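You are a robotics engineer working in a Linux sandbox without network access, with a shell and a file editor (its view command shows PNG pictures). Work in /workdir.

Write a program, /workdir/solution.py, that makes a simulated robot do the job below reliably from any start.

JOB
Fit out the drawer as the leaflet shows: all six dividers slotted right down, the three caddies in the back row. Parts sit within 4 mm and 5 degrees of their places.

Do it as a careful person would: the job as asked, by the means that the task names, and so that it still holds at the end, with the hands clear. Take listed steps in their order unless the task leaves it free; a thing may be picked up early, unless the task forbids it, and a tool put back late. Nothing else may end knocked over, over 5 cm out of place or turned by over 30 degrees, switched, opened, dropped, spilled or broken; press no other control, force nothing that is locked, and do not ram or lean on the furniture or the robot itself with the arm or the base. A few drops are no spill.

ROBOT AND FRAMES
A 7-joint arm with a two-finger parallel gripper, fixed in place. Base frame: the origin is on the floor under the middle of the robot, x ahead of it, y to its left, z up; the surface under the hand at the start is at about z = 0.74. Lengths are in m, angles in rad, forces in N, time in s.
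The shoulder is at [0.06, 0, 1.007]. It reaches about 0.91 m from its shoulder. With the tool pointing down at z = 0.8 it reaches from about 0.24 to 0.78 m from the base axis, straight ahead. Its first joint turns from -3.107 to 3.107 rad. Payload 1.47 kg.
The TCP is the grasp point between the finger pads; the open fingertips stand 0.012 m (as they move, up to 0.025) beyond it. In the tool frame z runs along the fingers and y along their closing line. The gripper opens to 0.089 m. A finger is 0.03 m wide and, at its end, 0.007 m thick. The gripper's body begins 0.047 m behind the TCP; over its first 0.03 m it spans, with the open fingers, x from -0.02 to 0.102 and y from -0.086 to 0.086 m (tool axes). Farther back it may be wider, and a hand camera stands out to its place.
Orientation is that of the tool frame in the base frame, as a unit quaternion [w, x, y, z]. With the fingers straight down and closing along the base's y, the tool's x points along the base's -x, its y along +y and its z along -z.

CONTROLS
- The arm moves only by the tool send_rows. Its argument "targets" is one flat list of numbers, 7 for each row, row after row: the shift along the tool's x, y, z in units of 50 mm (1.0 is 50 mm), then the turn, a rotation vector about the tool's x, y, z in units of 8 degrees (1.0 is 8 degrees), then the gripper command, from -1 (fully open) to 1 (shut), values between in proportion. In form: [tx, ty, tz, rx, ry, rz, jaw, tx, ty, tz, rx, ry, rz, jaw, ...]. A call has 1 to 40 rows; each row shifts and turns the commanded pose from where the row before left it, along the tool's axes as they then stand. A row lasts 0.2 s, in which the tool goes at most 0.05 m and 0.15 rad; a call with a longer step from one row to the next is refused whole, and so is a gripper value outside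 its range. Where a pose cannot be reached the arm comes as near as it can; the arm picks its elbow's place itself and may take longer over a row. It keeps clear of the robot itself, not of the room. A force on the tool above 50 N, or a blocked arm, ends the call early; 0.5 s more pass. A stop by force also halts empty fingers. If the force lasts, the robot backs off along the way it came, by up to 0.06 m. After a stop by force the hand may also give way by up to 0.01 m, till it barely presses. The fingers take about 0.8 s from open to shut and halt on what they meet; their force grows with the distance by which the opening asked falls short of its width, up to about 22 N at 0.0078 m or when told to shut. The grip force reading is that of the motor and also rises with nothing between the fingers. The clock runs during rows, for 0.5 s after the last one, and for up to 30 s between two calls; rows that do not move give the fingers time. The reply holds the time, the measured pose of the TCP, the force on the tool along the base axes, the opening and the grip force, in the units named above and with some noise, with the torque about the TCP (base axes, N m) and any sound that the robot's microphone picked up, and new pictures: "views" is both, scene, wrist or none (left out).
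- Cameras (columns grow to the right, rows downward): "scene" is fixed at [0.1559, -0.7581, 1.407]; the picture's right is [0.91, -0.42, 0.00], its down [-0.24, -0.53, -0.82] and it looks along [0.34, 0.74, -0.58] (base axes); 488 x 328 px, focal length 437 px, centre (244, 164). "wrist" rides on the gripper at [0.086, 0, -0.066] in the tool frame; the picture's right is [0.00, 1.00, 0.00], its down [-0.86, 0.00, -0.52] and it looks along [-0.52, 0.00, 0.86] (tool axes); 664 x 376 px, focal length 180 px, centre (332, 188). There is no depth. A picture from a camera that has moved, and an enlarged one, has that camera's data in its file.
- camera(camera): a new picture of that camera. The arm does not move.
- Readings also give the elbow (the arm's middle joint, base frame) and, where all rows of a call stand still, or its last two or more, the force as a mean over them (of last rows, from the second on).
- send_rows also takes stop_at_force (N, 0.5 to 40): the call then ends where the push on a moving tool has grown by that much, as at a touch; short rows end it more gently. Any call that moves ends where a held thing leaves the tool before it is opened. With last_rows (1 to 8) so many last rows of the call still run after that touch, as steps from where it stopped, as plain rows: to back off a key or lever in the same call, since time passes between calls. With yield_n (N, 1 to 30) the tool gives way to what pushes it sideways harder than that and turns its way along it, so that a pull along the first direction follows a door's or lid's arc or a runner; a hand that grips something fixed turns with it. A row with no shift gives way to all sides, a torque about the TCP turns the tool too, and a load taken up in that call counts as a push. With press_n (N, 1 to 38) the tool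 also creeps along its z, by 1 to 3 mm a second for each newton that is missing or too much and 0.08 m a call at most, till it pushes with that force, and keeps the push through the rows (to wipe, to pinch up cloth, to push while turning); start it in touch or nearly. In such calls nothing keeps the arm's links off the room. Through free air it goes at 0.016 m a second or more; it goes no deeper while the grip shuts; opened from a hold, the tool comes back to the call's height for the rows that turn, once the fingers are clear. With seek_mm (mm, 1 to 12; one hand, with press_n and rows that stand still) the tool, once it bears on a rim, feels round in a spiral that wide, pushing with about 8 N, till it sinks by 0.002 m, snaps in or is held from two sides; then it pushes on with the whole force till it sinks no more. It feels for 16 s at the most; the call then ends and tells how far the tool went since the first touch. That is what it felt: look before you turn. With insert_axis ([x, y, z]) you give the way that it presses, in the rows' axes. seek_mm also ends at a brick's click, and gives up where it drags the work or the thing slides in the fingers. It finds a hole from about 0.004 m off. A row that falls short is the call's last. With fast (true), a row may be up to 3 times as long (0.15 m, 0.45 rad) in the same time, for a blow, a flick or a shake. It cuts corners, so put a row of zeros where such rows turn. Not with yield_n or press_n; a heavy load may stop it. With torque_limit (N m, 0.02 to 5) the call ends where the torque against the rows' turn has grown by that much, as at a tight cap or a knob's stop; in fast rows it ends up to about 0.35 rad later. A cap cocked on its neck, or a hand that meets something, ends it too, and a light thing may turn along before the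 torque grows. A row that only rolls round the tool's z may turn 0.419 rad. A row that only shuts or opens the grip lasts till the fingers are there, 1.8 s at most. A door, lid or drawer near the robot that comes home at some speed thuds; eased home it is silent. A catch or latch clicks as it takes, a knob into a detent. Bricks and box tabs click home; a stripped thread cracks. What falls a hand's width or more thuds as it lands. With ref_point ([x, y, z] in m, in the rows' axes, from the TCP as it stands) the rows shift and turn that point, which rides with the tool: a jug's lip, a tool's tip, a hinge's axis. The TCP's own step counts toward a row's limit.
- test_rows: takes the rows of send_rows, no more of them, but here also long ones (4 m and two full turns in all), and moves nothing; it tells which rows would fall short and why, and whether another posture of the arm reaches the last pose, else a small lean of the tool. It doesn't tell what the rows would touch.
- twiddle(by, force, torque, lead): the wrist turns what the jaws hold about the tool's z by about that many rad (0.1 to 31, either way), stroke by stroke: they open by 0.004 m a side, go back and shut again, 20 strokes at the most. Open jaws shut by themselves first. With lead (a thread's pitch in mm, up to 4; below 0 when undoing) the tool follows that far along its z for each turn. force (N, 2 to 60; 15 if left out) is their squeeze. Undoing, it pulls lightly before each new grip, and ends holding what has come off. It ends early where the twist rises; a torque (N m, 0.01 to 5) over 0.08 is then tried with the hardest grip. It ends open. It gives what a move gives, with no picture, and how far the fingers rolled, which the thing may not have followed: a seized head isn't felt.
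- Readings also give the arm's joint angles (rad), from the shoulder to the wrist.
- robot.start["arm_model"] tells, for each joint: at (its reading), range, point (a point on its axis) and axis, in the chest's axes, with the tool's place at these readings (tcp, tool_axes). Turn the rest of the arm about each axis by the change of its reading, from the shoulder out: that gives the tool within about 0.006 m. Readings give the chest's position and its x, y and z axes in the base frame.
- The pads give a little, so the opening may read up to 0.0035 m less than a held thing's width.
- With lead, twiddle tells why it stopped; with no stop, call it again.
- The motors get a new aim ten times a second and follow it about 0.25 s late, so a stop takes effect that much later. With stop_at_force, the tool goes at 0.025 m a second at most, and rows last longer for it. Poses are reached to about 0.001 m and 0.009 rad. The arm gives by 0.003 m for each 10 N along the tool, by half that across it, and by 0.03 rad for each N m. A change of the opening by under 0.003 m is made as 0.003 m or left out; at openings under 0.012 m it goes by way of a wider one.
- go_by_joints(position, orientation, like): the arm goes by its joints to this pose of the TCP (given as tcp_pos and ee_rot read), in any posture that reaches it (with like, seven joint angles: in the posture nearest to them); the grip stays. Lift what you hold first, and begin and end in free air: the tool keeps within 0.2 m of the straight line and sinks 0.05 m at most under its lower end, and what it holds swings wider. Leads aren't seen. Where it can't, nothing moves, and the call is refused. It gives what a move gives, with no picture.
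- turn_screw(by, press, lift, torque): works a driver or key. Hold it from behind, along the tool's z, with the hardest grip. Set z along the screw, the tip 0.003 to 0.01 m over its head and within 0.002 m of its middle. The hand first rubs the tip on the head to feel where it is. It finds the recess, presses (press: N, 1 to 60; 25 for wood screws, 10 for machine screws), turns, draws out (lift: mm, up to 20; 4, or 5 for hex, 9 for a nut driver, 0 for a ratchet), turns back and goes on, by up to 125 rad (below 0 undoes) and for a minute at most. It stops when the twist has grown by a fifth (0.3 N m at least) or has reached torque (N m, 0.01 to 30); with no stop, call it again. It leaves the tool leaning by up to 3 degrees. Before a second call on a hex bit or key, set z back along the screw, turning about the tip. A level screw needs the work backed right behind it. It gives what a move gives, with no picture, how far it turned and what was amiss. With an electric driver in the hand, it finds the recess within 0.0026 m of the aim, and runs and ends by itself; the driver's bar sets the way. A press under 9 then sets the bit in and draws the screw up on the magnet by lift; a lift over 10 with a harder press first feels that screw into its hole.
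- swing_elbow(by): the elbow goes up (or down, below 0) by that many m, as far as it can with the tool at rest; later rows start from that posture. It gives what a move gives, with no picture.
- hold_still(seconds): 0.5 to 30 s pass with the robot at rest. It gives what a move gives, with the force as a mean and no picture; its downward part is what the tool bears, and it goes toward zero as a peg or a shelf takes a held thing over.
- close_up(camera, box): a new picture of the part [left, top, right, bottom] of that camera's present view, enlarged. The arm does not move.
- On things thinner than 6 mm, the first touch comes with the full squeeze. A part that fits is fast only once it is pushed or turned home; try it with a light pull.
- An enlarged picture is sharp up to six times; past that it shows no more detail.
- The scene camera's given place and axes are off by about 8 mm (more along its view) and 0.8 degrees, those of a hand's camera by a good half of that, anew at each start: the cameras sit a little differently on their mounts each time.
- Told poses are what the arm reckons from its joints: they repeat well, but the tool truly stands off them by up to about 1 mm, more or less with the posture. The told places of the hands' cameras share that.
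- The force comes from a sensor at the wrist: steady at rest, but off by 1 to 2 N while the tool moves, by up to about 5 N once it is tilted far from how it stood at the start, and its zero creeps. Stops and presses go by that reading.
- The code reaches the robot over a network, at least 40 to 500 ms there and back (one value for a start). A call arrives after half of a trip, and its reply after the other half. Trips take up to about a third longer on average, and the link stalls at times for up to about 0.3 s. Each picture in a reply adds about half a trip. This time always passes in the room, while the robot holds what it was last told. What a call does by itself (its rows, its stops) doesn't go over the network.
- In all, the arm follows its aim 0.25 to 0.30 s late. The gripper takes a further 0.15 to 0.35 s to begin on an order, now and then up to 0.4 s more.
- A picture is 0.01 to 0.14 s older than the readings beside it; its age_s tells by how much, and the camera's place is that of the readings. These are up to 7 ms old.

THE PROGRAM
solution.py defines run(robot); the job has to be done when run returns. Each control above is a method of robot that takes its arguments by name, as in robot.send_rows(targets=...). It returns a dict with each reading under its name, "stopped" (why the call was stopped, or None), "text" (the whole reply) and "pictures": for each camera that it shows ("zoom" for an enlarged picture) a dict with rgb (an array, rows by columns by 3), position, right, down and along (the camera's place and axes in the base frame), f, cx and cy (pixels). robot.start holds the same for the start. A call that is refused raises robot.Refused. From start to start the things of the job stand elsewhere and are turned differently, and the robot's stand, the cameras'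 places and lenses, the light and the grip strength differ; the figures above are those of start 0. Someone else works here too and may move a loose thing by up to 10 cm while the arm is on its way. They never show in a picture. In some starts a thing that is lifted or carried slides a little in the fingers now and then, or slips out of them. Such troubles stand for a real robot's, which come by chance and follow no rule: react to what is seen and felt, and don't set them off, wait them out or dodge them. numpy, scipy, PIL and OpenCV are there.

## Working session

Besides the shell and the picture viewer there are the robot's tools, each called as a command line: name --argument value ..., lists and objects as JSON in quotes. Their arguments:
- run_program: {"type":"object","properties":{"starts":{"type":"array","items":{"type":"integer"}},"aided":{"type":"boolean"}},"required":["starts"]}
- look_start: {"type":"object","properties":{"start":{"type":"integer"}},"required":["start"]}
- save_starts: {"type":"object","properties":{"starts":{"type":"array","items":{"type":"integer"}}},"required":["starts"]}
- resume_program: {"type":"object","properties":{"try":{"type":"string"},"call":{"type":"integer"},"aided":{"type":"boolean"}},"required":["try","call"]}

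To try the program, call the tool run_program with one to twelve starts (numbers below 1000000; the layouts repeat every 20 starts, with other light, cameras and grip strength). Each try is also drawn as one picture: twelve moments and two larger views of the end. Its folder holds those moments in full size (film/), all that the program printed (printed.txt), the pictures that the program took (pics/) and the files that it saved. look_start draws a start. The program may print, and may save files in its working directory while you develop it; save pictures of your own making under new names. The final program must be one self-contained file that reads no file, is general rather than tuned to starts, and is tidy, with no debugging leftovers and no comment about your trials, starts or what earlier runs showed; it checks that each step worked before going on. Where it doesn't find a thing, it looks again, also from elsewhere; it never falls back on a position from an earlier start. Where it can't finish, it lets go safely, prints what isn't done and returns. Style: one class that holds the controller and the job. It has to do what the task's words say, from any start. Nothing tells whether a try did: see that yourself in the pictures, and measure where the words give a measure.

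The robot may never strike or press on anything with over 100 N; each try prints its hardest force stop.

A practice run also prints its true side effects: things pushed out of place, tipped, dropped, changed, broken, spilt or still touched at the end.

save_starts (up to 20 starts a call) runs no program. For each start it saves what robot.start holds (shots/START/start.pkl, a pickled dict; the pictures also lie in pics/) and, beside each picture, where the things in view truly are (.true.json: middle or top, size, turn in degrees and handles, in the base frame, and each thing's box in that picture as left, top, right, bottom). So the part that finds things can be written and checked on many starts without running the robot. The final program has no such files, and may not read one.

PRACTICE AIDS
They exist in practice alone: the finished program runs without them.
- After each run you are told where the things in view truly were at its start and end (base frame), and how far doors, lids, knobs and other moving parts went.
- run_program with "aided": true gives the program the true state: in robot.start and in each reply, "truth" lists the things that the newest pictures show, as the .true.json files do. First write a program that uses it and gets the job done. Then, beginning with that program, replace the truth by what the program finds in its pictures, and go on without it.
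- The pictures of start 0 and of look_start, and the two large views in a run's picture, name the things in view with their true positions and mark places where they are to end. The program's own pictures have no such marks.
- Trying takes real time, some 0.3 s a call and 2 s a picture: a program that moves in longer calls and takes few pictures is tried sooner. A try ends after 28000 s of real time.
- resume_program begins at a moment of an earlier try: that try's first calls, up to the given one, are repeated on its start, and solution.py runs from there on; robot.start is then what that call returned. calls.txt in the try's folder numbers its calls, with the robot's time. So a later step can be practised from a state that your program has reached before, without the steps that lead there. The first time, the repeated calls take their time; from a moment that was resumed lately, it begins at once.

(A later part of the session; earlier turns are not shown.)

```bash
cd /workdir; sed -n 1,420p dev/lib.py
```

```text
"""Fits out a grooved drawer with six dividers and three caddies."""
from contextlib import contextmanager, suppress
from functools import lru_cache
from itertools import chain, islice, permutations, product
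from types import SimpleNamespace as Record

import cv2
import numpy as np
from scipy.spatial.transform import Rotation

MM = 0.001
DEG = np.pi / 180
TABLE_Z = 0.74
BOARD = 0.009
FLOOR, RIM, PANEL_TOP = 0.006, 0.066, 0.078
THICK, HEIGHT, SLOT, CUT = 0.006, 0.056, 0.0068, 0.0064
ROW, COLUMN = 0.058, 0.047
FINGERTIP = 0.0245
FULL_OPENING = 0.089
DIRECTIONS = 16
SAT = 15


# ---------------------------------------------------------------- poses

def pose(xyz=(0, 0, 0), turn=(0, 0, 0)):
    """4 x 4 pose from a position and a rotation vector."""
    T = np.eye(4)
    T[:3, :3] = Rotation.from_rotvec(turn).as_matrix()
    T[:3, 3] = xyz
    return T


def upright(xyz, yaw=0.0):
    return pose(xyz, (0, 0, yaw))


def twist(six):
    return pose(six[:3], six[3:6])


def untwist(T):
    return np.r_[T[:3, 3], Rotation.from_matrix(T[:3, :3]).as_rotvec()]


def inverse(T):
    return np.linalg.inv(T)


def apply(T, points):
    return points @ T[:3, :3].T + T[:3, 3]


def unit(vectors):
    return vectors / np.linalg.norm(vectors, axis=-1, keepdims=True)


def raised(T, height):
    return pose((0, 0, height)) @ T


def backed(tool, distance):
    return tool @ pose((0, 0, -distance))


def yaw_of(T):
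    return np.arctan2(T[1, 0], T[0, 0])


def wrap(angle):
    return (angle + np.pi) % (2 * np.pi) - np.pi


def hand_down(xyz, heading, lean=0.0):
    """Tool pose, fingers down, camera side towards heading and lifted by lean."""
    return upright(xyz, heading) @ pose(turn=(0, -lean, 0)) @ pose(turn=(np.pi, 0, 0))


def heading_of(tool):
    return np.arctan2(tool[0, 1], -tool[1, 1])


def resembles(a, b):
    """Whether two tool poses are much the same."""
    return np.linalg.norm((a - b)[:3, 3]) < 0.03 and a[:3, 2] @ b[:3, 2] > 0.9


HALF_TURN = upright((0, 0, 0), np.pi)


# ---------------------------------------------------------------- shapes

def span(half, step):
    return np.arange(-round(half / step), round(half / step) + 1) * step


def grids_in(limits, step, inset):
    """For each pair of limits, values about a step apart; inset keeps them off the limits."""
    return [np.linspace(low, high, 2 * int((high - low) / step) + 3)[inset::2] for low, high in limits]


def surface(box, step, inset=False):
    """Points on the faces of a box."""
    limits = np.reshape(box, (3, 2))
    grids = grids_in(limits, step, inset)
    return np.array([point for k in range(3) for point in product(*grids[:k], limits[k], *grids[k + 1:])])


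def loop(points):
    return [(points[i - 1], points[i]) for i in range(len(points))]


def rectangle(x0, x1, y0, y1, z):
    return loop([(x0, y0, z), (x1, y0, z), (x1, y1, z), (x0, y1, z)])


def plate_edges(outline):
    """The edges of a plate in the xz plane with that outline."""
    near, far = ([(x, side * THICK / 2, z) for x, z in outline] for side in (-1, 1))
    return loop(near) + loop(far) + list(zip(near, far))


def make_shape(name, edges, boxes, **facts):
    """A shape is its edges, cut into short pieces, and the boxes that make up its body."""
    edges = np.array([(a, b) for a, b in edges if np.linalg.norm(np.subtract(b, a)) > 4 * MM])
    points, directions, spans = [], [], []
    for a, b in edges:
        length = np.linalg.norm(b - a)
        count, usable = max(2, round(length / (4 * MM))), length - 1.6 * MM
        for k in range(count):
            points.append((a + b) / 2 + (b - a) / length * usable * ((k + 0.5) / count - 0.5))
            directions.append((b - a) / length)
            spans.append(usable / count)
    boxes = np.array(boxes, float).reshape(-1, 3, 2)
    skin = np.concatenate([surface(box, 0.012, inset=True) for box in boxes])
    core = np.array([point for box in boxes for point in product(*grids_in(box, 0.012, inset=True))])
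    return Record(name=name, edges=edges, points=np.array(points), directions=np.array(directions),
                  spans=np.array(spans), boxes=boxes, skin=skin, core=core, **facts)


def rim_edges(shape):
    return shape.edges[(np.abs(shape.edges[:, :, 2] - shape.rim) < 1e-6).all(1)]


def divider_shape(name, length, top_slots=(), foot_slots=(), cut_end=False):
    """A board along x, standing on z = 0; a cut end lies towards +x."""
    half, side, waist, gap = length / 2, THICK / 2, HEIGHT / 2, SLOT / 2
    foot_end = half - cut_end * CUT

    def slot(x, mouth, way):
        shoulder = mouth + way * 0.003
        return [(x - way * (gap + 0.0012), mouth), (x - way * gap, shoulder), (x - way * gap, waist),
                (x + way * gap, waist), (x + way * gap, shoulder), (x + way * (gap + 0.0012), mouth)]

    outline = [(-half, 0)] + [p for x in foot_slots for p in slot(x, 0, 1)] + [(foot_end, 0)]
    outline += [(foot_end, waist), (half, waist)] * cut_end + [(half, HEIGHT)]
    outline += [p for x in top_slots[::-1] for p in slot(x, HEIGHT, -1)] + [(-half, HEIGHT)]
    boxes = []
    for slots, end, heights in ((foot_slots, foot_end, (0, waist + MM)), (top_slots, half, (waist, HEIGHT))):
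        stops = [-half] + [x + s * gap for x in slots for s in (-1, 1)] + [end]
        boxes += [(x0, x1, -side, side, *heights) for x0, x1 in zip(stops[::2], stops[1::2])]
    whole = (-half, half, -side, side, 0, HEIGHT)
    return make_shape(name, plate_edges(outline), boxes, length=length, height=HEIGHT, rim=HEIGHT, cut_end=cut_end,
                      grip_depth=0.0115, pinches=((whole, 1), (whole, 2)))


def caddy_shape():
    """An open box along y with its handle across the middle, along x."""
    x, y, rim, wall, side = 0.0274, 0.0429, 0.0453, 0.0035, THICK / 2
    top, crown, shoulder, drop = 0.078, 0.014, 0.018, 0.004
    edges = rectangle(-x, x, -y, y, rim) + rectangle(wall - x, x - wall, wall - y, y - wall, rim)
    edges += rectangle(-x, x, -y, y, 0.0005) + [((a, b, 0), (a, b, rim)) for a in (-x, x) for b in (-y, y)]
    handle = [(x - wall, rim), (shoulder, top - drop), (crown, top)]
    edges += [edge for edge in plate_edges(handle + [(-a, z) for a, z in handle[::-1]]) if max(edge[0][2], edge[1][2]) > rim]
    boxes = [(-x, x, -y, wall - y, 0, rim), (-x, x, y - wall, y, 0, rim), (-x, wall - x, -y, y, 0, rim),
             (x - wall, x, -y, y, 0, rim), (-x, x, -y, y, 0, 0.004), (-x, x, -side, side, 0, rim),
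             (-shoulder, shoulder, -side, side, 0, top - drop), (-crown, crown, -side, side, 0, top)]
    body, grip = (-x, x, -y, y, 0, rim), (-shoulder, shoulder, -side, side, rim, top)
    return make_shape("caddy", edges, boxes, length=2 * x, height=top, rim=rim, cut_end=False, grip_depth=0.005,
                      pinches=((grip, 1), (body, 0), (body, 1)))


def drawer_shape():
    """The drawer, x from its front to its back, about the middle of its underside."""
    x, y, wall = 0.118, 0.138, 0.012
    edges = rectangle(-x - wall, x + wall, -y - wall, y + wall, RIM)
    for s in (-1, 1):
        for grooves, half, place in (((-COLUMN, COLUMN), y, lambda t, z: (s * x, t, z)),
                                     ((-ROW, 0, ROW) if s > 0 else (-ROW, ROW), x, lambda t, z: (t, s * y, z))):
            stops = [-half] + [g + k * SLOT / 2 for g in grooves for k in (-1, 1)] + [half]
            edges += [(place(a + MM, RIM), place(b - MM, RIM)) for a, b in zip(stops[::2], stops[1::2])]
            edges += [(place(t, FLOOR + 0.015), place(t, RIM - MM)) for t in stops[1:-1]]
    edges += rectangle(-0.1438, -0.1302, -0.1498, 0.1498, PANEL_TOP - 0.3 * MM)
    boxes = [(-x - wall, -x, -y, y, 0, RIM), (x, x + wall, -y, y, 0, RIM),
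             (-x - wall, x + wall, -y - wall, -y, 0, RIM), (-x - wall, x + wall, y, y + wall, 0, RIM),
             (-0.1438, -0.1302, -0.1498, 0.1498, 0, PANEL_TOP - 0.4 * MM), (-x, x, -y, y, 0, FLOOR)]
    return make_shape("drawer", edges, boxes, rim=RIM, cut_end=True)


def divided_drawer_shape(dividers):
    """The drawer as one shape with the dividers, pairs of a shape and its place."""
    edges, boxes = list(DRAWER.edges), list(DRAWER.boxes)
    for shape, place in dividers:
        edges += list(apply(place, rim_edges(shape)))
        boxes += [np.sort(apply(place, box.T).T) for box in shape.boxes]
    return make_shape("drawer", edges, boxes)


def holder_shape(divider):
    """The two pairs of blocks between which a divider stands on the board."""
    boxes = [(x - 0.008, x + 0.008, y - 0.004, y + 0.004, 0, 0.014)
             for x in (-0.31 * divider.length, 0.31 * divider.length) for y in (-0.0075, 0.0075)]
    return make_shape("holder", [edge for box in boxes for edge in rectangle(*box[:4], box[5])], boxes)


def hand_boxes(opening):
    """Boxes in the tool frame that hold whatever of the gripper its camera can see."""
    gap = opening / 2
    boxes = [(-0.05, 0.045, -0.09, 0.09, -0.15, -0.044)]
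    for s in (-1, 1):
        boxes += [(-0.017, 0.017, *sorted((s * (gap - MM), s * (gap + 0.012))), -0.05, 0.027),
                  (-0.021, 0.021, *sorted((s * (gap - MM), s * (gap + 0.05))), -0.05, -0.005)]
    return np.array(boxes).reshape(-1, 3, 2)


def fingertip(opening):
    """How far the fingertips stand beyond the TCP."""
    return np.interp(opening, (0.035, 0.05, 0.064, FULL_OPENING), (FINGERTIP, 0.0227, 0.0195, 0.012))


@lru_cache
def hand_points(opening):
    """Points all over the fingers, their links, the gripper's body, its camera and the wrist, in the tool frame."""
    gap, tip = opening / 2, fingertip(opening)
    boxes = [(-0.028, 0.028, -0.052, 0.052, -0.1, -0.047), (-0.038, 0.038, -0.052, 0.052, -0.19, -0.1),
             (-0.057, -0.03, -0.018, 0.018, -0.123, -0.081), (0.04, 0.08, -0.02, 0.02, -0.125, -0.085),
             (0.077, 0.113, -0.025, 0.025, -0.1, -0.064), (-0.05, 0.05, -0.05, 0.05, -0.29, -0.19)]
    points = [surface(box, 0.008 if box[4] > -0.15 else 0.03) for box in boxes]
    links = np.linspace((0.016, 0.045), (0.052 - 1.1 * opening ** 2, 0.062 + 0.22 * opening), 8)
    finger = [surface(box, 0.005) for box in ((-0.015, 0.015, 0, 0.0065, -0.008, 0), (-0.015, 0.015, 0, 0.0135, -0.045, -0.008))]
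    finger += [np.array([(x, y, -back - up) for x in (-0.007, 0, 0.007) for y, back in links for up in (0, 0.008)])]
    points += [(np.concatenate(finger) + (0, gap, tip)) * (1, side, 1) for side in (-1, 1)]
    return np.concatenate(points)


def pinches_on(box, axis):
    """Tool poses in which the pads get a fair hold on a box, squeezing it across that axis; with depth and area."""
    axes, size = np.eye(3), box[:, 1] - box[:, 0]
    tip = fingertip(size[axis])
    pad = np.array(list(product(np.linspace(-0.0125, 0.0125, 6), (0,), tip - np.arange(0.001, 0.037, 0.002))))
    for (normal, along), side, flip in product(permutations({0, 1, 2} - {axis}), (-1, 1), (-1, 1)):
        depths = (0.034, 0.022, 0.015) + (0.0045,) * int(size[normal] < 0.01)
        for shift, angle, depth in product(span(size[along] / 2, 0.018), span(60 * DEG, 15 * DEG), depths):
            y = flip * axes[axis]
            z = -side * np.cos(angle) * axes[normal] + np.sin(angle) * axes[along]
            grasp = np.eye(4)
            grasp[:3, :3] = np.c_[np.cross(y, z), y, z]
            grasp[:3, 3] = box.mean(1) + shift * axes[along] + side * size * axes[normal] / 2 + (depth - tip) * z
            touch = apply(grasp, pad)
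            area = ((touch > box[:, 0]) & (touch < box[:, 1])).all(1).sum() * 1e-5
            if area > min(3e-4, 0.019 * size[normal]):
                yield grasp, depth, area


@lru_cache
def holds_on(pinches):
    """All ways to take hold of a shape. The fingers may come at a thin board askew and scoop it up as they shut."""
    holds = []
    for box, axis in pinches:
        box = np.reshape(box, (3, 2))
        width = box[axis, 1] - box[axis, 0]
        scoops = [(angle, pose(turn=(angle, 0, 0))) for angle in span(45 * DEG * (width < 0.01), 15 * DEG)]
        for (grasp, depth, area), (angle, askew) in product(pinches_on(box, axis), scoops):
            approach = grasp @ askew
            approach[:3, 3] += (grasp[:3, 2] - approach[:3, 2]) * (fingertip(width) - depth / 2)
            opening = min(round(depth * np.tan(abs(angle)) + width / np.cos(angle) + 0.008, 3), FULL_OPENING)
            cost = 400 * abs(grasp[0, 3]) + 600 * (0.034 - depth) - 2e4 * area + 25 * (width > 0.08) + abs(angle) / DEG
            holds.append(Record(grasp=grasp, approach=approach, width=width, opening=opening, cost=cost))
    return holds


DRAWER = drawer_shape()
LONG = divider_shape("long divider", 0.2428, top_slots=(-ROW, 0, ROW))
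FULL = divider_shape("full-width divider", 0.2828, foot_slots=(-COLUMN, COLUMN))
MIDDLE = divider_shape("middle divider", 0.1914, foot_slots=(-0.0013,), cut_end=True)
SHORT = divider_shape("short divider", 0.0974, cut_end=True)
CADDY = caddy_shape()

# The leaflet's steps in their order: each part and its place in the drawer's frame.
STEPS = [
    (LONG, upright((0, COLUMN, FLOOR))),
    (LONG, upright((0, -COLUMN, FLOOR))),
    (FULL, upright((ROW, 0, FLOOR), -np.pi / 2)),
    (MIDDLE, upright((0, 0.0457, FLOOR), -np.pi / 2)),
    (SHORT, upright((-ROW, 0.0927, FLOOR), -np.pi / 2)),
    (SHORT, upright((-ROW, -0.0927, FLOOR), np.pi / 2)),
    (CADDY, upright((0.0895, 2 * COLUMN, FLOOR))),
    (CADDY, upright((0.0895, 0, FLOOR))),
    (CADDY, upright((0.0895, -2 * COLUMN, FLOOR))),
]
DIVIDED = divided_drawer_shape([(shape, place) for shape, place in STEPS if shape is not CADDY])


# ---------------------------------------------------------------- edges in pictures

def project(view, points):
    """Pixels and depths of points given in the base frame."""
    local = apply(inverse(view.camera), points)
    depth = np.maximum(local[..., 2], 1e-4)
    return view.centre + view.focal * local[..., :2] / depth[..., None], depth


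def hidden(points, eye, bodies):
    """Which points have one of the bodies, pairs of boxes and a pose, between them and the eye."""
    result = np.zeros(len(points), bool)
    for boxes, T in bodies:
        start = apply(inverse(T), points)[:, None]
        ray = apply(inverse(T), eye) - start
        ray[np.abs(ray) < 1e-9] = 1e-9
        a, b = (boxes[:, :, 0] + 0.2 * MM - start) / ray, (boxes[:, :, 1] - 0.2 * MM - start) / ray
        enter, leave = np.minimum(a, b).max(2), np.maximum(a, b).min(2)
        result |= ((leave > np.maximum(enter, 0)) & (enter < 1)).any(1)
    return result


def edge_profiles(view, shape, T, bodies, reach):
    """Contrast across each visible piece of the shape's edges, up to reach on either side."""
    points = apply(T, shape.points)
    pixels, depth = project(view, points)
    along = (project(view, points + shape.directions @ T[:3, :3].T * MM)[0] - pixels) / MM
    scale = view.focal / depth
    size = np.array(view.image.shape[1::-1])
    seen = (depth > 0.02) & (pixels > 4).all(1) & (pixels < size - 5).all(1)
    seen &= np.linalg.norm(along, axis=1) > 0.25 * scale
    seen[seen] = ~hidden(points[seen], view.camera[:3, 3], bodies + [(shape.boxes, T)] + view.bodies)
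    if not seen.any():
        return None
    pixels, along, scale = pixels[seen], along[seen], scale[seen]
    normals = along[:, ::-1] * (-1, 1) / np.linalg.norm(along, axis=1, keepdims=True)
    limit = np.maximum(reach * scale, 1.5)
    steps = int(2 * limit.max()) + 4
    offsets = np.arange(-steps, steps + 1) / 2
    colours = 0
    for k in np.linspace(-0.4, 0.4, 7):
        spots = (pixels + k * shape.spans[seen, None] * along)[:, None] + offsets[:, None] * normals[:, None]
        colours += cv2.remap(view.image, spots.astype(np.float32), None, cv2.INTER_LINEAR,
                             borderMode=cv2.BORDER_REPLICATE) / 7
    contrast = np.linalg.norm(colours[:, 2:] - colours[:, :-2], axis=2)
    return Record(view=view, index=np.flatnonzero(seen), pixels=pixels, normals=normals, scale=scale, limit=limit,
                  offsets=offsets[1:-1], contrast=contrast)


def pick_edges(found):
    """Adds to the profiles where each has its edge (pixels along the normal) and how much that counts."""
    c, rows = found.contrast, np.arange(len(found.contrast))
    peaks = c[:, 1:-1] * (c[:, 1:-1] >= c[:, 2:]) * (c[:, 1:-1] > c[:, :-2])
    away = np.abs(found.offsets[1:-1]) / found.limit[:, None]
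    peaks = peaks * (away <= 1)
    best = (peaks / (peaks + SAT) * (1 - 0.6 * away ** 2)).argmax(1) + 1
    before, at, after = c[rows, best - 1], c[rows, best], c[rows, best + 1]
    found.offset = found.offsets[best] + 0.25 * (before - after) / np.minimum(before - 2 * at + after, -1e-6)
    found.weight = np.where(peaks.max(1) > 2.5, at / (at + 8), 0)
    return found


def shift_across(found, shape, T):
    """How far the pieces move across their edges in the picture when the shape stands at T."""
    pixels = project(found.view, apply(T, shape.points[found.index]))[0]
    return ((pixels - found.pixels) * found.normals).sum(1)


def jacobian(function, count):
    base = function(np.zeros(count))
    return base, np.stack([(function(step) - base) / 1e-5 for step in np.eye(count) * 1e-5], 1)


def robust_solve(residuals, weights, state, spread, tolerance):
    """The step that best zeroes the residuals, outliers discounted, with state kept near zero by spread."""
    base, slopes = jacobian(residuals, len(state))
    step = np.zeros(len(state))
    for _ in range(8):
        w = weights / (1 + ((base + slopes @ step) / tolerance) ** 2)
        normal = slopes.T @ (slopes * w[:, None]) + np.diag(1 / np.square(spread))
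        step = -np.linalg.solve(normal, slopes.T @ (w * base) + state / np.square(spread))
    return step, np.sqrt(np.diag(np.linalg.inv(normal)))


def snap(views, shape, T, bodies, grids, pivot):
    """The pose with the most edge under its outline, among all steps {axis: values} about the pivot."""
    steps = np.zeros((int(np.prod([len(g) for g in grids.values()])), 6))
    steps[:, list(grids)] = np.stack(np.meshgrid(*grids.values()), -1).reshape(len(steps), -1)
    extent = np.abs(steps).max(0)
    reach = np.linalg.norm(extent[:3]) + extent[3:].max() * np.abs(shape.points).max()
    score = -200 * np.linalg.norm(steps[:, :3], axis=1)
    for view in views:
        found = edge_profiles(view, shape, T, bodies, reach)
        if found is None:
            continue
        slopes = jacobian(lambda v: shift_across(found, shape, T @ pivot @ twist(v) @ inverse(pivot)), 6)[1]
        strength = (found.contrast / (found.contrast + 15)).astype(np.float32)
        for profile, slope in zip(strength, slopes):
            score += np.interp(steps @ slope, found.offsets, profile)
    return T @ pivot @ twist(steps[score.argmax()]) @ inverse(pivot)


def fit(views, shape, T, bodies, spread, reaches=(1.5 * MM, MM, 0.7 * MM), pivot=np.eye(4)):
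    """Refines a pose on the edges near it. Spread is how far it may be off, along and about the pivot's axes."""
    state, error, support, count, founds = np.zeros(6), np.array(spread), 0.0, 0, []

    def moved(v):
        return T @ pivot @ twist(v) @ inverse(pivot)

    for reach in reaches:
        founds = [edge_profiles(view, shape, moved(state), bodies, reach) for view in views]
        founds = [pick_edges(found) for found in founds if found is not None]
        if not founds:
            break

        def residuals(step):
            return np.concatenate([shift_across(f, shape, moved(state + step)) - f.offset for f in founds])
```

```bash
cd /workdir; sed -n 420,830p dev/lib.py
```

```text
            return np.concatenate([shift_across(f, shape, moved(state + step)) - f.offset for f in founds])

        weights, scale = (np.concatenate([getattr(f, key) for f in founds]) for key in ("weight", "scale"))
        step, error = robust_solve(residuals, weights, state, spread, np.maximum(0.3 * reach * scale, 0.4))
        agrees = (weights > 0.3) & (np.abs(residuals(step)) < np.maximum(0.5 * MM * scale, 0.7))
        state, support, count = state + step, agrees.mean(), int(agrees.sum())
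    return Record(shape=shape, pose=moved(state), error=error, support=support, count=count, merit=count * support ** 2,
                  seen=np.concatenate([f.index for f in founds] + [[0]]))


# ---------------------------------------------------------------- finding things

def edge_map(view):
    """For each direction and pixel, how much it speaks for an edge (above 0) or against one (below 0)."""
    gx, gy = (cv2.Sobel(view.image, cv2.CV_32F, *order, scale=1 / 8) for order in ((1, 0), (0, 1)))
    xx, xy, yy = (cv2.GaussianBlur((a * b).sum(2), (0, 0), 0.7) for a, b in ((gx, gx), (gx, gy), (gy, gy)))
    across = np.arctan2(2 * xy, xx - yy) / 2
    size = np.sqrt((gx ** 2 + gy ** 2).sum(2))
    rows, columns = np.indices(size.shape, np.float32)
    sides = [cv2.remap(size, columns + s * np.cos(across), rows + s * np.sin(across), cv2.INTER_LINEAR) for s in (-1, 1)]
    strength = (size >= np.maximum(*sides)) * np.clip((size - 1.5) / (size + 2), 0, 1)
    layers = []
    for k in range(DIRECTIONS):
        match = np.clip(2 - np.abs(np.sin(across + np.pi / 2 - k * np.pi / DIRECTIONS)) / 0.17, 0, 1)
        layer = cv2.dilate((strength * match).astype(np.float32), np.ones((3, 3)))
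        layers.append(cv2.GaussianBlur(layer, (0, 0), 0.7) - cv2.blur(layer, (25, 25)) / 2 - 0.1)
    layers = np.array(layers)
    layers[:, [0, -1]] = layers[:, :, [0, -1]] = 0
    return layers


def explain(view, shape, T, bodies):
    """Takes the edges of a known thing out of the view's edge map."""
    points = apply(T, shape.points)
    reach = shape.directions @ T[:3, :3].T * shape.spans[:, None] * 0.6
    (starts, depth), (ends, _) = project(view, points - reach), project(view, points + reach)
    seen = (depth > 0.02) & ~hidden(points, view.camera[:3, 3], bodies + [(shape.boxes, T)])
    mask = np.zeros(view.image.shape[:2], np.uint8)
    cv2.polylines(mask, list(np.stack([starts, ends], 1)[seen].round().astype(np.int32)), False, 1, 4)
    view.edges[:, mask > 0] = np.minimum(view.edges[:, mask > 0], 0)


def edge_scores(views, shape, poses, stride=3):
    """How well the edge maps bear out the shape at each of many poses."""
    points, directions = shape.points[::stride].astype(np.float32), shape.directions[::stride].astype(np.float32)
    scores = np.zeros(len(poses))
    for view in views:
        corner = np.array(view.image.shape[1::-1]) - 1
        for first in range(0, len(poses), 1000):
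            M = (inverse(view.camera) @ poses[first:first + 1000]).astype(np.float32)
            local, way = M[:, :3, :3] @ points.T + M[:, :3, 3:], M[:, :3, :3] @ directions.T
            flat = local[:, :2] / np.maximum(local[:, 2:], 1e-3)
            way = way[:, :2] - flat * way[:, 2:]
            layer = np.rint(np.arctan2(way[:, 1], way[:, 0]) * (DIRECTIONS / np.pi)).astype(int) % DIRECTIONS
            column, row = (np.clip(flat[:, k] * view.focal + view.centre[k] + 0.5, 0, corner[k]).astype(int) for k in (0, 1))
            weight = np.minimum(np.hypot(way[:, 0], way[:, 1]), 1)
            scores[first:first + 1000] += (view.edges[layer, row, column] * weight) @ shape.spans[::stride]
    return scores


def edge_along(view, ends):
    """The edge map's mean along lines between pairs of pixels."""
    way = ends[:, 1] - ends[:, 0]
    layer = np.rint(np.arctan2(way[:, 1], way[:, 0]) * (DIRECTIONS / np.pi)).astype(int) % DIRECTIONS
    spots = ends[:, :1] + np.linspace(0.05, 0.95, 11)[:, None] * way[:, None] + 0.5
    spots = np.clip(spots, 0, np.array(view.image.shape[1::-1]) - 1).astype(int)
    return view.edges[layer[:, None], spots[..., 1], spots[..., 0]].mean(1)


def straight_edges(view):
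    """The view's unexplained straight edges, as pairs of rays in the base frame."""
    detector = cv2.createLineSegmentDetector(cv2.LSD_REFINE_STD, 1.0, 0.6, 1.0)
    channels = view.image.mean(2), 128 + view.image[..., 0] - view.image[..., 2]
    found = [detector.detect(np.clip(channel, 0, 255).astype(np.uint8))[0] for channel in channels]
    ends = np.concatenate([np.zeros((0, 2, 2))] + [f.reshape(-1, 2, 2) for f in found if f is not None])
    ends = ends[(edge_along(view, ends) > 0.1) & (np.linalg.norm(ends[:, 1] - ends[:, 0], axis=1) > 12)]
    return np.dstack([(ends - view.centre) / view.focal, np.ones((len(ends), 2))]) @ view.camera[:3, :3].T


def level_lines(view, z):
    """Where the view's straight edges lie if they are level at that height."""
    eye, rays = view.camera[:3, 3], view.rays[(view.rays[:, :, 2] < -0.1).all(1)]
    return eye + rays * (z - eye[2]) / rays[:, :, 2:]


def frames_along(lines):
    """For each line a frame at its start, with x along it and z as far up as can be."""
    x = lines[:, 1] - lines[:, 0]
    y = np.cross((1e-6, 0, 1), x)
    frames = np.tile(np.eye(4), (len(lines), 1, 1))
    for k, axis in enumerate((x, y, np.cross(x, y))):
        frames[:, :3, k] = axis / np.linalg.norm(axis, axis=1, keepdims=True)
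    frames[:, :3, 3] = lines[:, 0]
    return frames


def poses_on(lines, edges, rolls=(0,)):
    """All poses that lay one of a shape's edges on one of the lines, end to end."""
    lines, edges = (np.concatenate([pairs, pairs[:, ::-1]]) for pairs in (lines, edges))
    seen, whole = (np.linalg.norm(pairs[:, 1] - pairs[:, 0], axis=1) for pairs in (lines, edges))
    line, edge = np.nonzero((seen[:, None] < whole + 0.012) & (seen[:, None] > np.minimum(0.3 * whole, 0.04)))
    turns = np.array([pose(turn=(roll, 0, 0)) for roll in rolls])
    return (frames_along(lines)[line, None] @ turns @ inverse(frames_along(edges))[edge, None]).reshape(-1, 4, 4)


def apart(shape, A, B):
    """How far the shape's corners move between two poses."""
    corners = shape.edges[:, 0].T
    return np.linalg.norm((A - B)[..., :3, :3] @ corners + (A - B)[..., :3, 3:], axis=-2).max(-1)


def best_poses(views, shape, poses, count):
    """The best scored of the poses, no two alike."""
    poses, best = poses[np.argsort(-edge_scores(views, shape, poses))[:3000]], []
    while len(poses) and len(best) < count:
        best.append(poses[0])
        twins = [poses[0]] + [poses[0] @ HALF_TURN] * (not shape.cut_end)
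        poses = poses[np.min([apart(shape, poses, twin) for twin in twins], axis=0) > 0.005]
    return best


def prepare(views, known=()):
    """Gives the views their edge maps and straight edges, without those of the known things."""
    bodies = [(thing.shape.boxes, thing.pose) for thing in known]
    for view in views:
        view.edges = edge_map(view)
        for thing in known:
            explain(view, thing.shape, thing.pose, bodies)
        view.rays = straight_edges(view)


def spot_drawer(view):
    """The likeliest pose of the drawer in one picture from a camera whose place is known only roughly."""
    prepare([view])
    fits = []
    for error in (-0.008, 0, 0.008):
        lines = level_lines(view, TABLE_Z + BOARD + RIM + error)
        poses = poses_on(lines[(np.linalg.norm(lines[..., :2], axis=2) < 1).all(1)], rim_edges(DRAWER))
        for T in best_poses([view], DRAWER, poses, 3):
            fits += [fit([view], DRAWER, T @ turn, [], (0.02,) * 5 + (0.05,), (0.004, 0.003, 0.002, MM), pose((0, 0, RIM)))
                     for turn in (np.eye(4), HALF_TURN)]
    return max(fits, key=lambda found: found.merit, default=Record(support=0, count=0))


def solve_mount(views, sightings):
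    """The camera's offset from its told place and the drawer's pose that together explain all the views."""
    start = upright(sightings[0].pose[:3, 3], yaw_of(sightings[0].pose))
    corners = np.array([(x, y, RIM) for x in (-0.13, 0.13) for y in (-0.15, 0.15)])
    relative = [inverse(view.camera) @ sighting.pose for view, sighting in zip(views, sightings)]
    state, spread = np.zeros(12), np.array([0.01] * 3 + [0.02] * 3 + [0.05] * 3 + [0.002, 0.002, 0.1])

    def drawer_for(step):
        for view in views:
            view.camera = view.told @ twist((state + step)[:6])
        return start @ twist((state + step)[6:])

    def corner_gaps(step):
        expected = apply(drawer_for(step), corners)
        return np.ravel([apply(view.camera @ seen, corners) - expected for view, seen in zip(views, relative)]) / MM

    def edge_gaps(step):
        drawer = drawer_for(step)
        return np.concatenate([shift_across(found, DRAWER, drawer) - found.offset for found in founds])

    for _ in range(3):
        state = state + robust_solve(corner_gaps, 1.0, state, spread, 1.5)[0]
    for reach in (2 * MM, 1.5 * MM, MM):
        drawer = drawer_for(0)
        founds = [pick_edges(edge_profiles(view, DRAWER, drawer, [], reach)) for view in views]
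        state = state + robust_solve(edge_gaps, np.concatenate([f.weight for f in founds]), state, spread, 0.5)[0]
    return twist(state[:6]), drawer_for(0), np.mean(np.abs(edge_gaps(0)) < 0.8)


def bodies_of(things):
    return [(thing.shape.boxes, thing.pose) for thing in things]


def inside(points, bodies, margin=0.0):
    """Which points lie in one of the bodies, grown by the margin."""
    result = np.zeros(len(points), bool)
    for boxes, T in bodies:
        local, low, high = (points - T[:3, 3]) @ T[:3, :3], boxes[:, :, 0] - margin, boxes[:, :, 1] + margin
        near = ((local > low.min(0)) & (local < high.max(0))).all(1)
        result[near] |= ((local[near, None] > low) & (local[near, None] < high)).all(2).any(1)
    return result


def eased(points, T, bodies):
    """The pose near T at which a shape's points no longer sink into the bodies."""
    for _ in range(4):
        places, contacts = apply(T, points), [np.zeros((0, 7))]
        centre = places.mean(0)
        for boxes, frame in bodies:
            near = places[inside(places, [(boxes, frame)])]
            local = apply(inverse(frame), near)[:, None]
            depths = np.concatenate([boxes[:, :, 1] - local, local - boxes[:, :, 0]], 2)
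            depths = depths[np.arange(len(near)), depths.min(2).argmax(1), :5]
            normals = np.r_[frame[:3, :3].T, -frame[:3, :3].T][depths.argmin(1)]
            contacts.append(np.c_[normals, np.cross(near - centre, normals), depths.min(1)])
        slopes, depths = np.hsplit(np.concatenate(contacts), [6])
        inertia = np.diag(np.r_[1, 1, 1, [points.var(0).sum()] * 3])
        step = np.linalg.solve(slopes.T @ slopes + 0.3 * inertia, slopes.T @ depths[:, 0])
        T = pose(centre) @ twist(step) @ pose(-centre) @ T
    return T


def heights(shape, T):
    return apply(T, shape.edges[:, 0])[:, 2]


def tilt_of(T):
    """The angle between the frame's z and straight up."""
    return np.arccos(np.clip(T[2, 2], -1, 1))


def middle_of(part):
    return apply(part.pose, np.array((0, 0, part.shape.height / 2)))


def refine(views, shape, T, known, spread, turns, doubt=1.0):
    """Pulls a rough pose on to the edges, trying each of the turns; doubt counts against all but the first."""
    centre, bodies = pose((0, 0, shape.height / 2)), bodies_of(known)
    T = fit(views, shape, T, bodies, spread, (3 * MM, 2 * MM), centre).pose
    fits = [fit(views, shape, T @ turn, bodies, spread, (1.5 * MM, MM), centre) for turn in turns]
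    return max(fits, key=lambda found: found.merit * (1 if found is fits[0] else doubt))


def overlaps(part, things):
    """Whether the part would have to share its room with one of the things."""
    return inside(apply(part.pose, part.shape.core), bodies_of(things)).mean() > 0.12


def is_near(part, things):
    """Whether there may be too little room for the hand between the part and one of the things."""
    return inside(apply(part.pose, part.shape.skin), bodies_of(things), 0.06).any()


def rests_on(part, things):
    """Whether the part touches one of the things or is low enough to lie on the table or on a cloth."""
    low = heights(part.shape, part.pose).min() < TABLE_Z + 0.04
    return low or inside(apply(part.pose, np.r_[part.shape.points, part.shape.skin]), bodies_of(things), 5 * MM).any()


def find_standing(views, spot, wanted, known, level):
    """Those of the wanted shapes that stand on that level near the spot, the surest first."""
    wanted, found = [shape.name for shape in wanted], []
    while True:
        prepare(views, known + found)
        fits, before = [], len(found)
        for shape in (shape for shape in SHAPES if shape.name in wanted):
            poses = poses_on(np.concatenate([level_lines(view, level + shape.rim) for view in views]), rim_edges(shape))
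            poses = poses[np.linalg.norm(poses[:, :2, 3] - spot[:2], axis=1) < SEARCH_RADIUS]
            fits += [refine(views, shape, T, known + found, STANDING, flips(shape)[:1 + shape.cut_end])
                     for T in best_poses(views, shape, poses, 5)]
        for part in sorted(fits, key=lambda part: -part.merit):
            if part.shape.name in wanted and not overlaps(part, known + found):
                part = fit(views, part.shape, part.pose, bodies_of(known + found), STANDING, (MM,))
                if part.support > 0.55 and part.count > 0.5 * len(part.shape.points):
                    wanted.remove(part.shape.name)
                    found.append(part)
        if len(found) == before or not wanted:
            return found


def space_lines(views, spot, longest):
    """The views' straight edges near the spot, each at the depth on which the other views agree best."""
    lines, worths = [], []
    for view in views:
        eye, others = view.camera[:3, 3], [other for other in views if other is not view]
        normals = np.concatenate([unit(np.cross(other.rays[:, 0], other.rays[:, 1])) for other in others])
        eyes = np.concatenate([np.tile(other.camera[:3, 3], (len(other.rays), 1)) for other in others])
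        a, b = np.nonzero(np.abs(unit(np.cross(view.rays[:, 0], view.rays[:, 1])) @ normals.T) < np.cos(6 * DEG))
        depths = ((eyes - eye) * normals).sum(1)[b, None] / ((view.rays[a] * normals[b, None]).sum(2) + 1e-12)
        ends = eye + view.rays[a] * depths[..., None]
        length = np.linalg.norm(ends[:, 1] - ends[:, 0], axis=1)
        likely = (np.abs(ends[..., 2] - TABLE_Z - 0.08) < 0.09).all(1) & (length > 0.02) & (length < longest + 0.01)
        likely &= np.linalg.norm(ends.mean(1)[:, :2] - spot[:2], axis=1) < SEARCH_RADIUS + longest / 4
        a, ends, length = a[likely], ends[likely], length[likely]
        scores = np.array([edge_along(other, project(other, ends)[0]) for other in others])
        score = scores.max(0) + scores.mean(0)
        order = np.argsort(-score)
        best = order[np.unique(a[order], return_index=True)[1]]
        lines.append(ends[best])
        worths.append(score[best] * np.sqrt(length[best]))
    return np.concatenate(lines)[np.argsort(-np.concatenate(worths))[:150]]


def tints(views, shape, T, bodies):
    """The colour, brightness aside, at each visible spot of the shape's faces."""
    points, found = apply(T, shape.skin), [np.zeros((0, 2))]
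    for view in views:
        pixels = np.rint(project(view, points)[0]).astype(int)
        seen = ((pixels >= 0) & (pixels < view.image.shape[1::-1])).all(1)
        seen &= ~hidden(points, view.camera[:3, 3], bodies + [(shape.boxes, T)] + view.bodies)
        found.append(np.diff(np.log(view.image[pixels[seen, 1], pixels[seen, 0]] + 10)))
    return np.concatenate(found)


def poses_anyhow(views, spot, shape):
    """Poses that lay one of the shape's longer edges, at any roll, on an edge seen near the spot."""
    lengths = np.linalg.norm(shape.edges[:, 1] - shape.edges[:, 0], axis=1)
    return poses_on(space_lines(views, spot, lengths.max()), shape.edges[lengths > 0.04], np.arange(0, 360, 15) * DEG)


def poses_lengthwise(views, spot, shape, board):
    """Poses in which the shape leans or lies beside the drawer, on the board or the holders, each slid to fit best."""
    x, y, _ = apply(inverse(board), spot)
    rolls = [pose(turn=(roll, 0, 0)) for roll in span(90 * DEG, 6 * DEG)]
    rests = np.array([raised(T, level - heights(shape, T).min()) for T in rolls for level in (0, HOLDER_TOP)])
    across = np.concatenate([pose((x, np.copysign(lane, y), 0)) @ rests for lane in np.arange(0.15, 0.28, 0.002)])
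    poses = np.array([board @ pose((along, 0, 0)) @ across for along in span(0.078, 0.006)])
    scores = np.array([edge_scores(views, shape, row) for row in poses])
    return poses[scores.argmax(0), np.arange(len(across))]


def find_lost(views, spot, part, known, board):
    """Poses in which the part may stand or lie near the spot, the likeliest first."""
    shape, bodies, centre = part.shape, bodies_of(known), pose((0, 0, part.shape.height / 2))
    found = [f for level in (0, FLOOR, -BOARD) for f in find_standing(views, spot, [shape], known, board[2, 3] + level)]
    slides = np.array([turn @ pose((x, 0, 0)) for turn in flips(shape) for x in span(0.12 * shape.length, MM)])
    prepare(views, known)

    def is_possible(T, tolerance=0.01):
        if overlaps(Record(shape=shape, pose=T), known) or inside(apply(T, shape.edges[:, 0]), [(GROUND, board)], -tolerance).any():
            return False
        differences = np.linalg.norm(tints(views, shape, T, bodies) - part.tint, axis=1)
        return (differences < 0.17).sum() / (len(differences) + 5) > 0.42

    def likeliest(poses, count):
        above_table = (poses[:, 2, :3] @ shape.edges[:, 0].T).min(1) + poses[:, 2, 3] > TABLE_Z - 0.008
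        in_line_with_board = np.abs((inverse(board) @ poses @ centre)[:, 0, 3]) < 0.195
        return islice(filter(is_possible, best_poses(views, shape, poses[above_table & in_line_with_board], 150)), count)

    def polished(T, spread, reach):
        for _ in range(2):
            T = fit(views, shape, T, bodies, spread, (reach, 1.5 * MM), centre).pose
            T = T @ slides[edge_scores(views, shape, T @ slides, 1).argmax()]
        return fit(views, shape, T, bodies, spread, (1.5 * MM, MM), centre)

    fits = [polished(T, ANY, 3 * MM) for T in likeliest(poses_anyhow(views, spot, shape), 14)]
    grids = {0: span(0.004, MM), 1: span(0.003, MM), 2: span(0.002, MM), 3: span(0.09, 0.03)}
    fits += [polished(snap(views, shape, T, bodies, grids, centre), LEANING, 1.5 * MM)
             for T in likeliest(poses_lengthwise(views, spot, shape, board), 10)]
    found += [f for f in fits if f.support > 0.66 and is_possible(f.pose, 0.005) and rests_on(f, known)]
    return sorted(found, key=lambda f: -novelty(views, f))


def novelty(views, found):
    """How well a fit explains edges that the known things don't."""
    return found.support * edge_scores(views, found.shape, found.pose[None], 1)[0]


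def flips(shape):
    """The turns after which a shape looks much the same."""
    centre = pose((0, 0, shape.height / 2))
    turns = [np.eye(4)] + [HALF_TURN] * shape.cut_end
    return turns + [centre @ pose(turn=(np.pi, 0, 0)) @ inverse(centre) @ turn for turn in turns if shape is not CADDY]


ANY = (0.01, 0.01, 0.01, 0.2, 0.2, 0.2)
LEANING = (0.005, 0.002, 0.002, 0.05, 0.02, 0.02)
HOLDER_TOP = 0.014
BOARD_ENDS = (-0.311, 0.283)
GROUND = np.array([[(-0.186, 0.163), BOARD_ENDS, (-0.1, 0)], [(-1, 1), (-1, 1), (-0.1, -BOARD)]])


def between_pads(T):
    """The pose in the tool frame that shut fingers give to a plate near T."""
    T = pose(turn=np.cross(T[:3, 1], (0, np.sign(T[1, 1]), 0))) @ T
    return pose((0, -T[1, 3], 0)) @ T


def pads_in(held):
    return pose(apply(inverse(held), np.array((0, 0, 0.006))))


def settle_in_hand(view, shape, held):
    """Corrects the pose of a part that has just been gripped by what the camera sees of it."""
    grids = {0: span(0.002 * (shape is not FULL), 0.5 * MM), 1: span(MM, 0.2 * MM)}
    guess = snap([view], shape, view.tool @ held, [], grids, pads_in(held))
    spread = (MM, 0.5 * MM, 0.3 * MM, 0.001, 0.001, 0.003)
    return inverse(view.tool) @ fit([view], shape, guess, [], spread, CLOSE, pads_in(held)).pose


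def see_in_hand(view, shape, held):
    """The best fit, in the tool frame, of a part that may have slid between the pads."""
    seen = fit([view], shape, view.tool @ held, [], (MM, 0.1 * MM, 3 * MM, 0.001, 0.02, 0.001), CLOSE, pads_in(held))
    seen.pose = inverse(view.tool) @ seen.pose
    return seen


CLOSE = (0.6 * MM, 0.4 * MM, 0.3 * MM)
TRY = []
SHAPES = [LONG, FULL, MIDDLE, SHORT, CADDY]
SEARCH_RADIUS = 0.17
BACK = 0.045
STILL = (0.0005, 0.0005, 0.0005, 0.002, 0.002, 0.002)
SLIDING = (0.01, 0.01, 0.003, 0.002, 0.002, 0.05)
FREE = (0.01, 0.01, 0.005, 0.03, 0.02, 0.05)
NUDGED = (0.003, 0.003, 0.003, 0.03, 0.03, 0.03)
STANDING = (0.01, 0.01, 0.001, 0.002, 0.002, 0.05)
```

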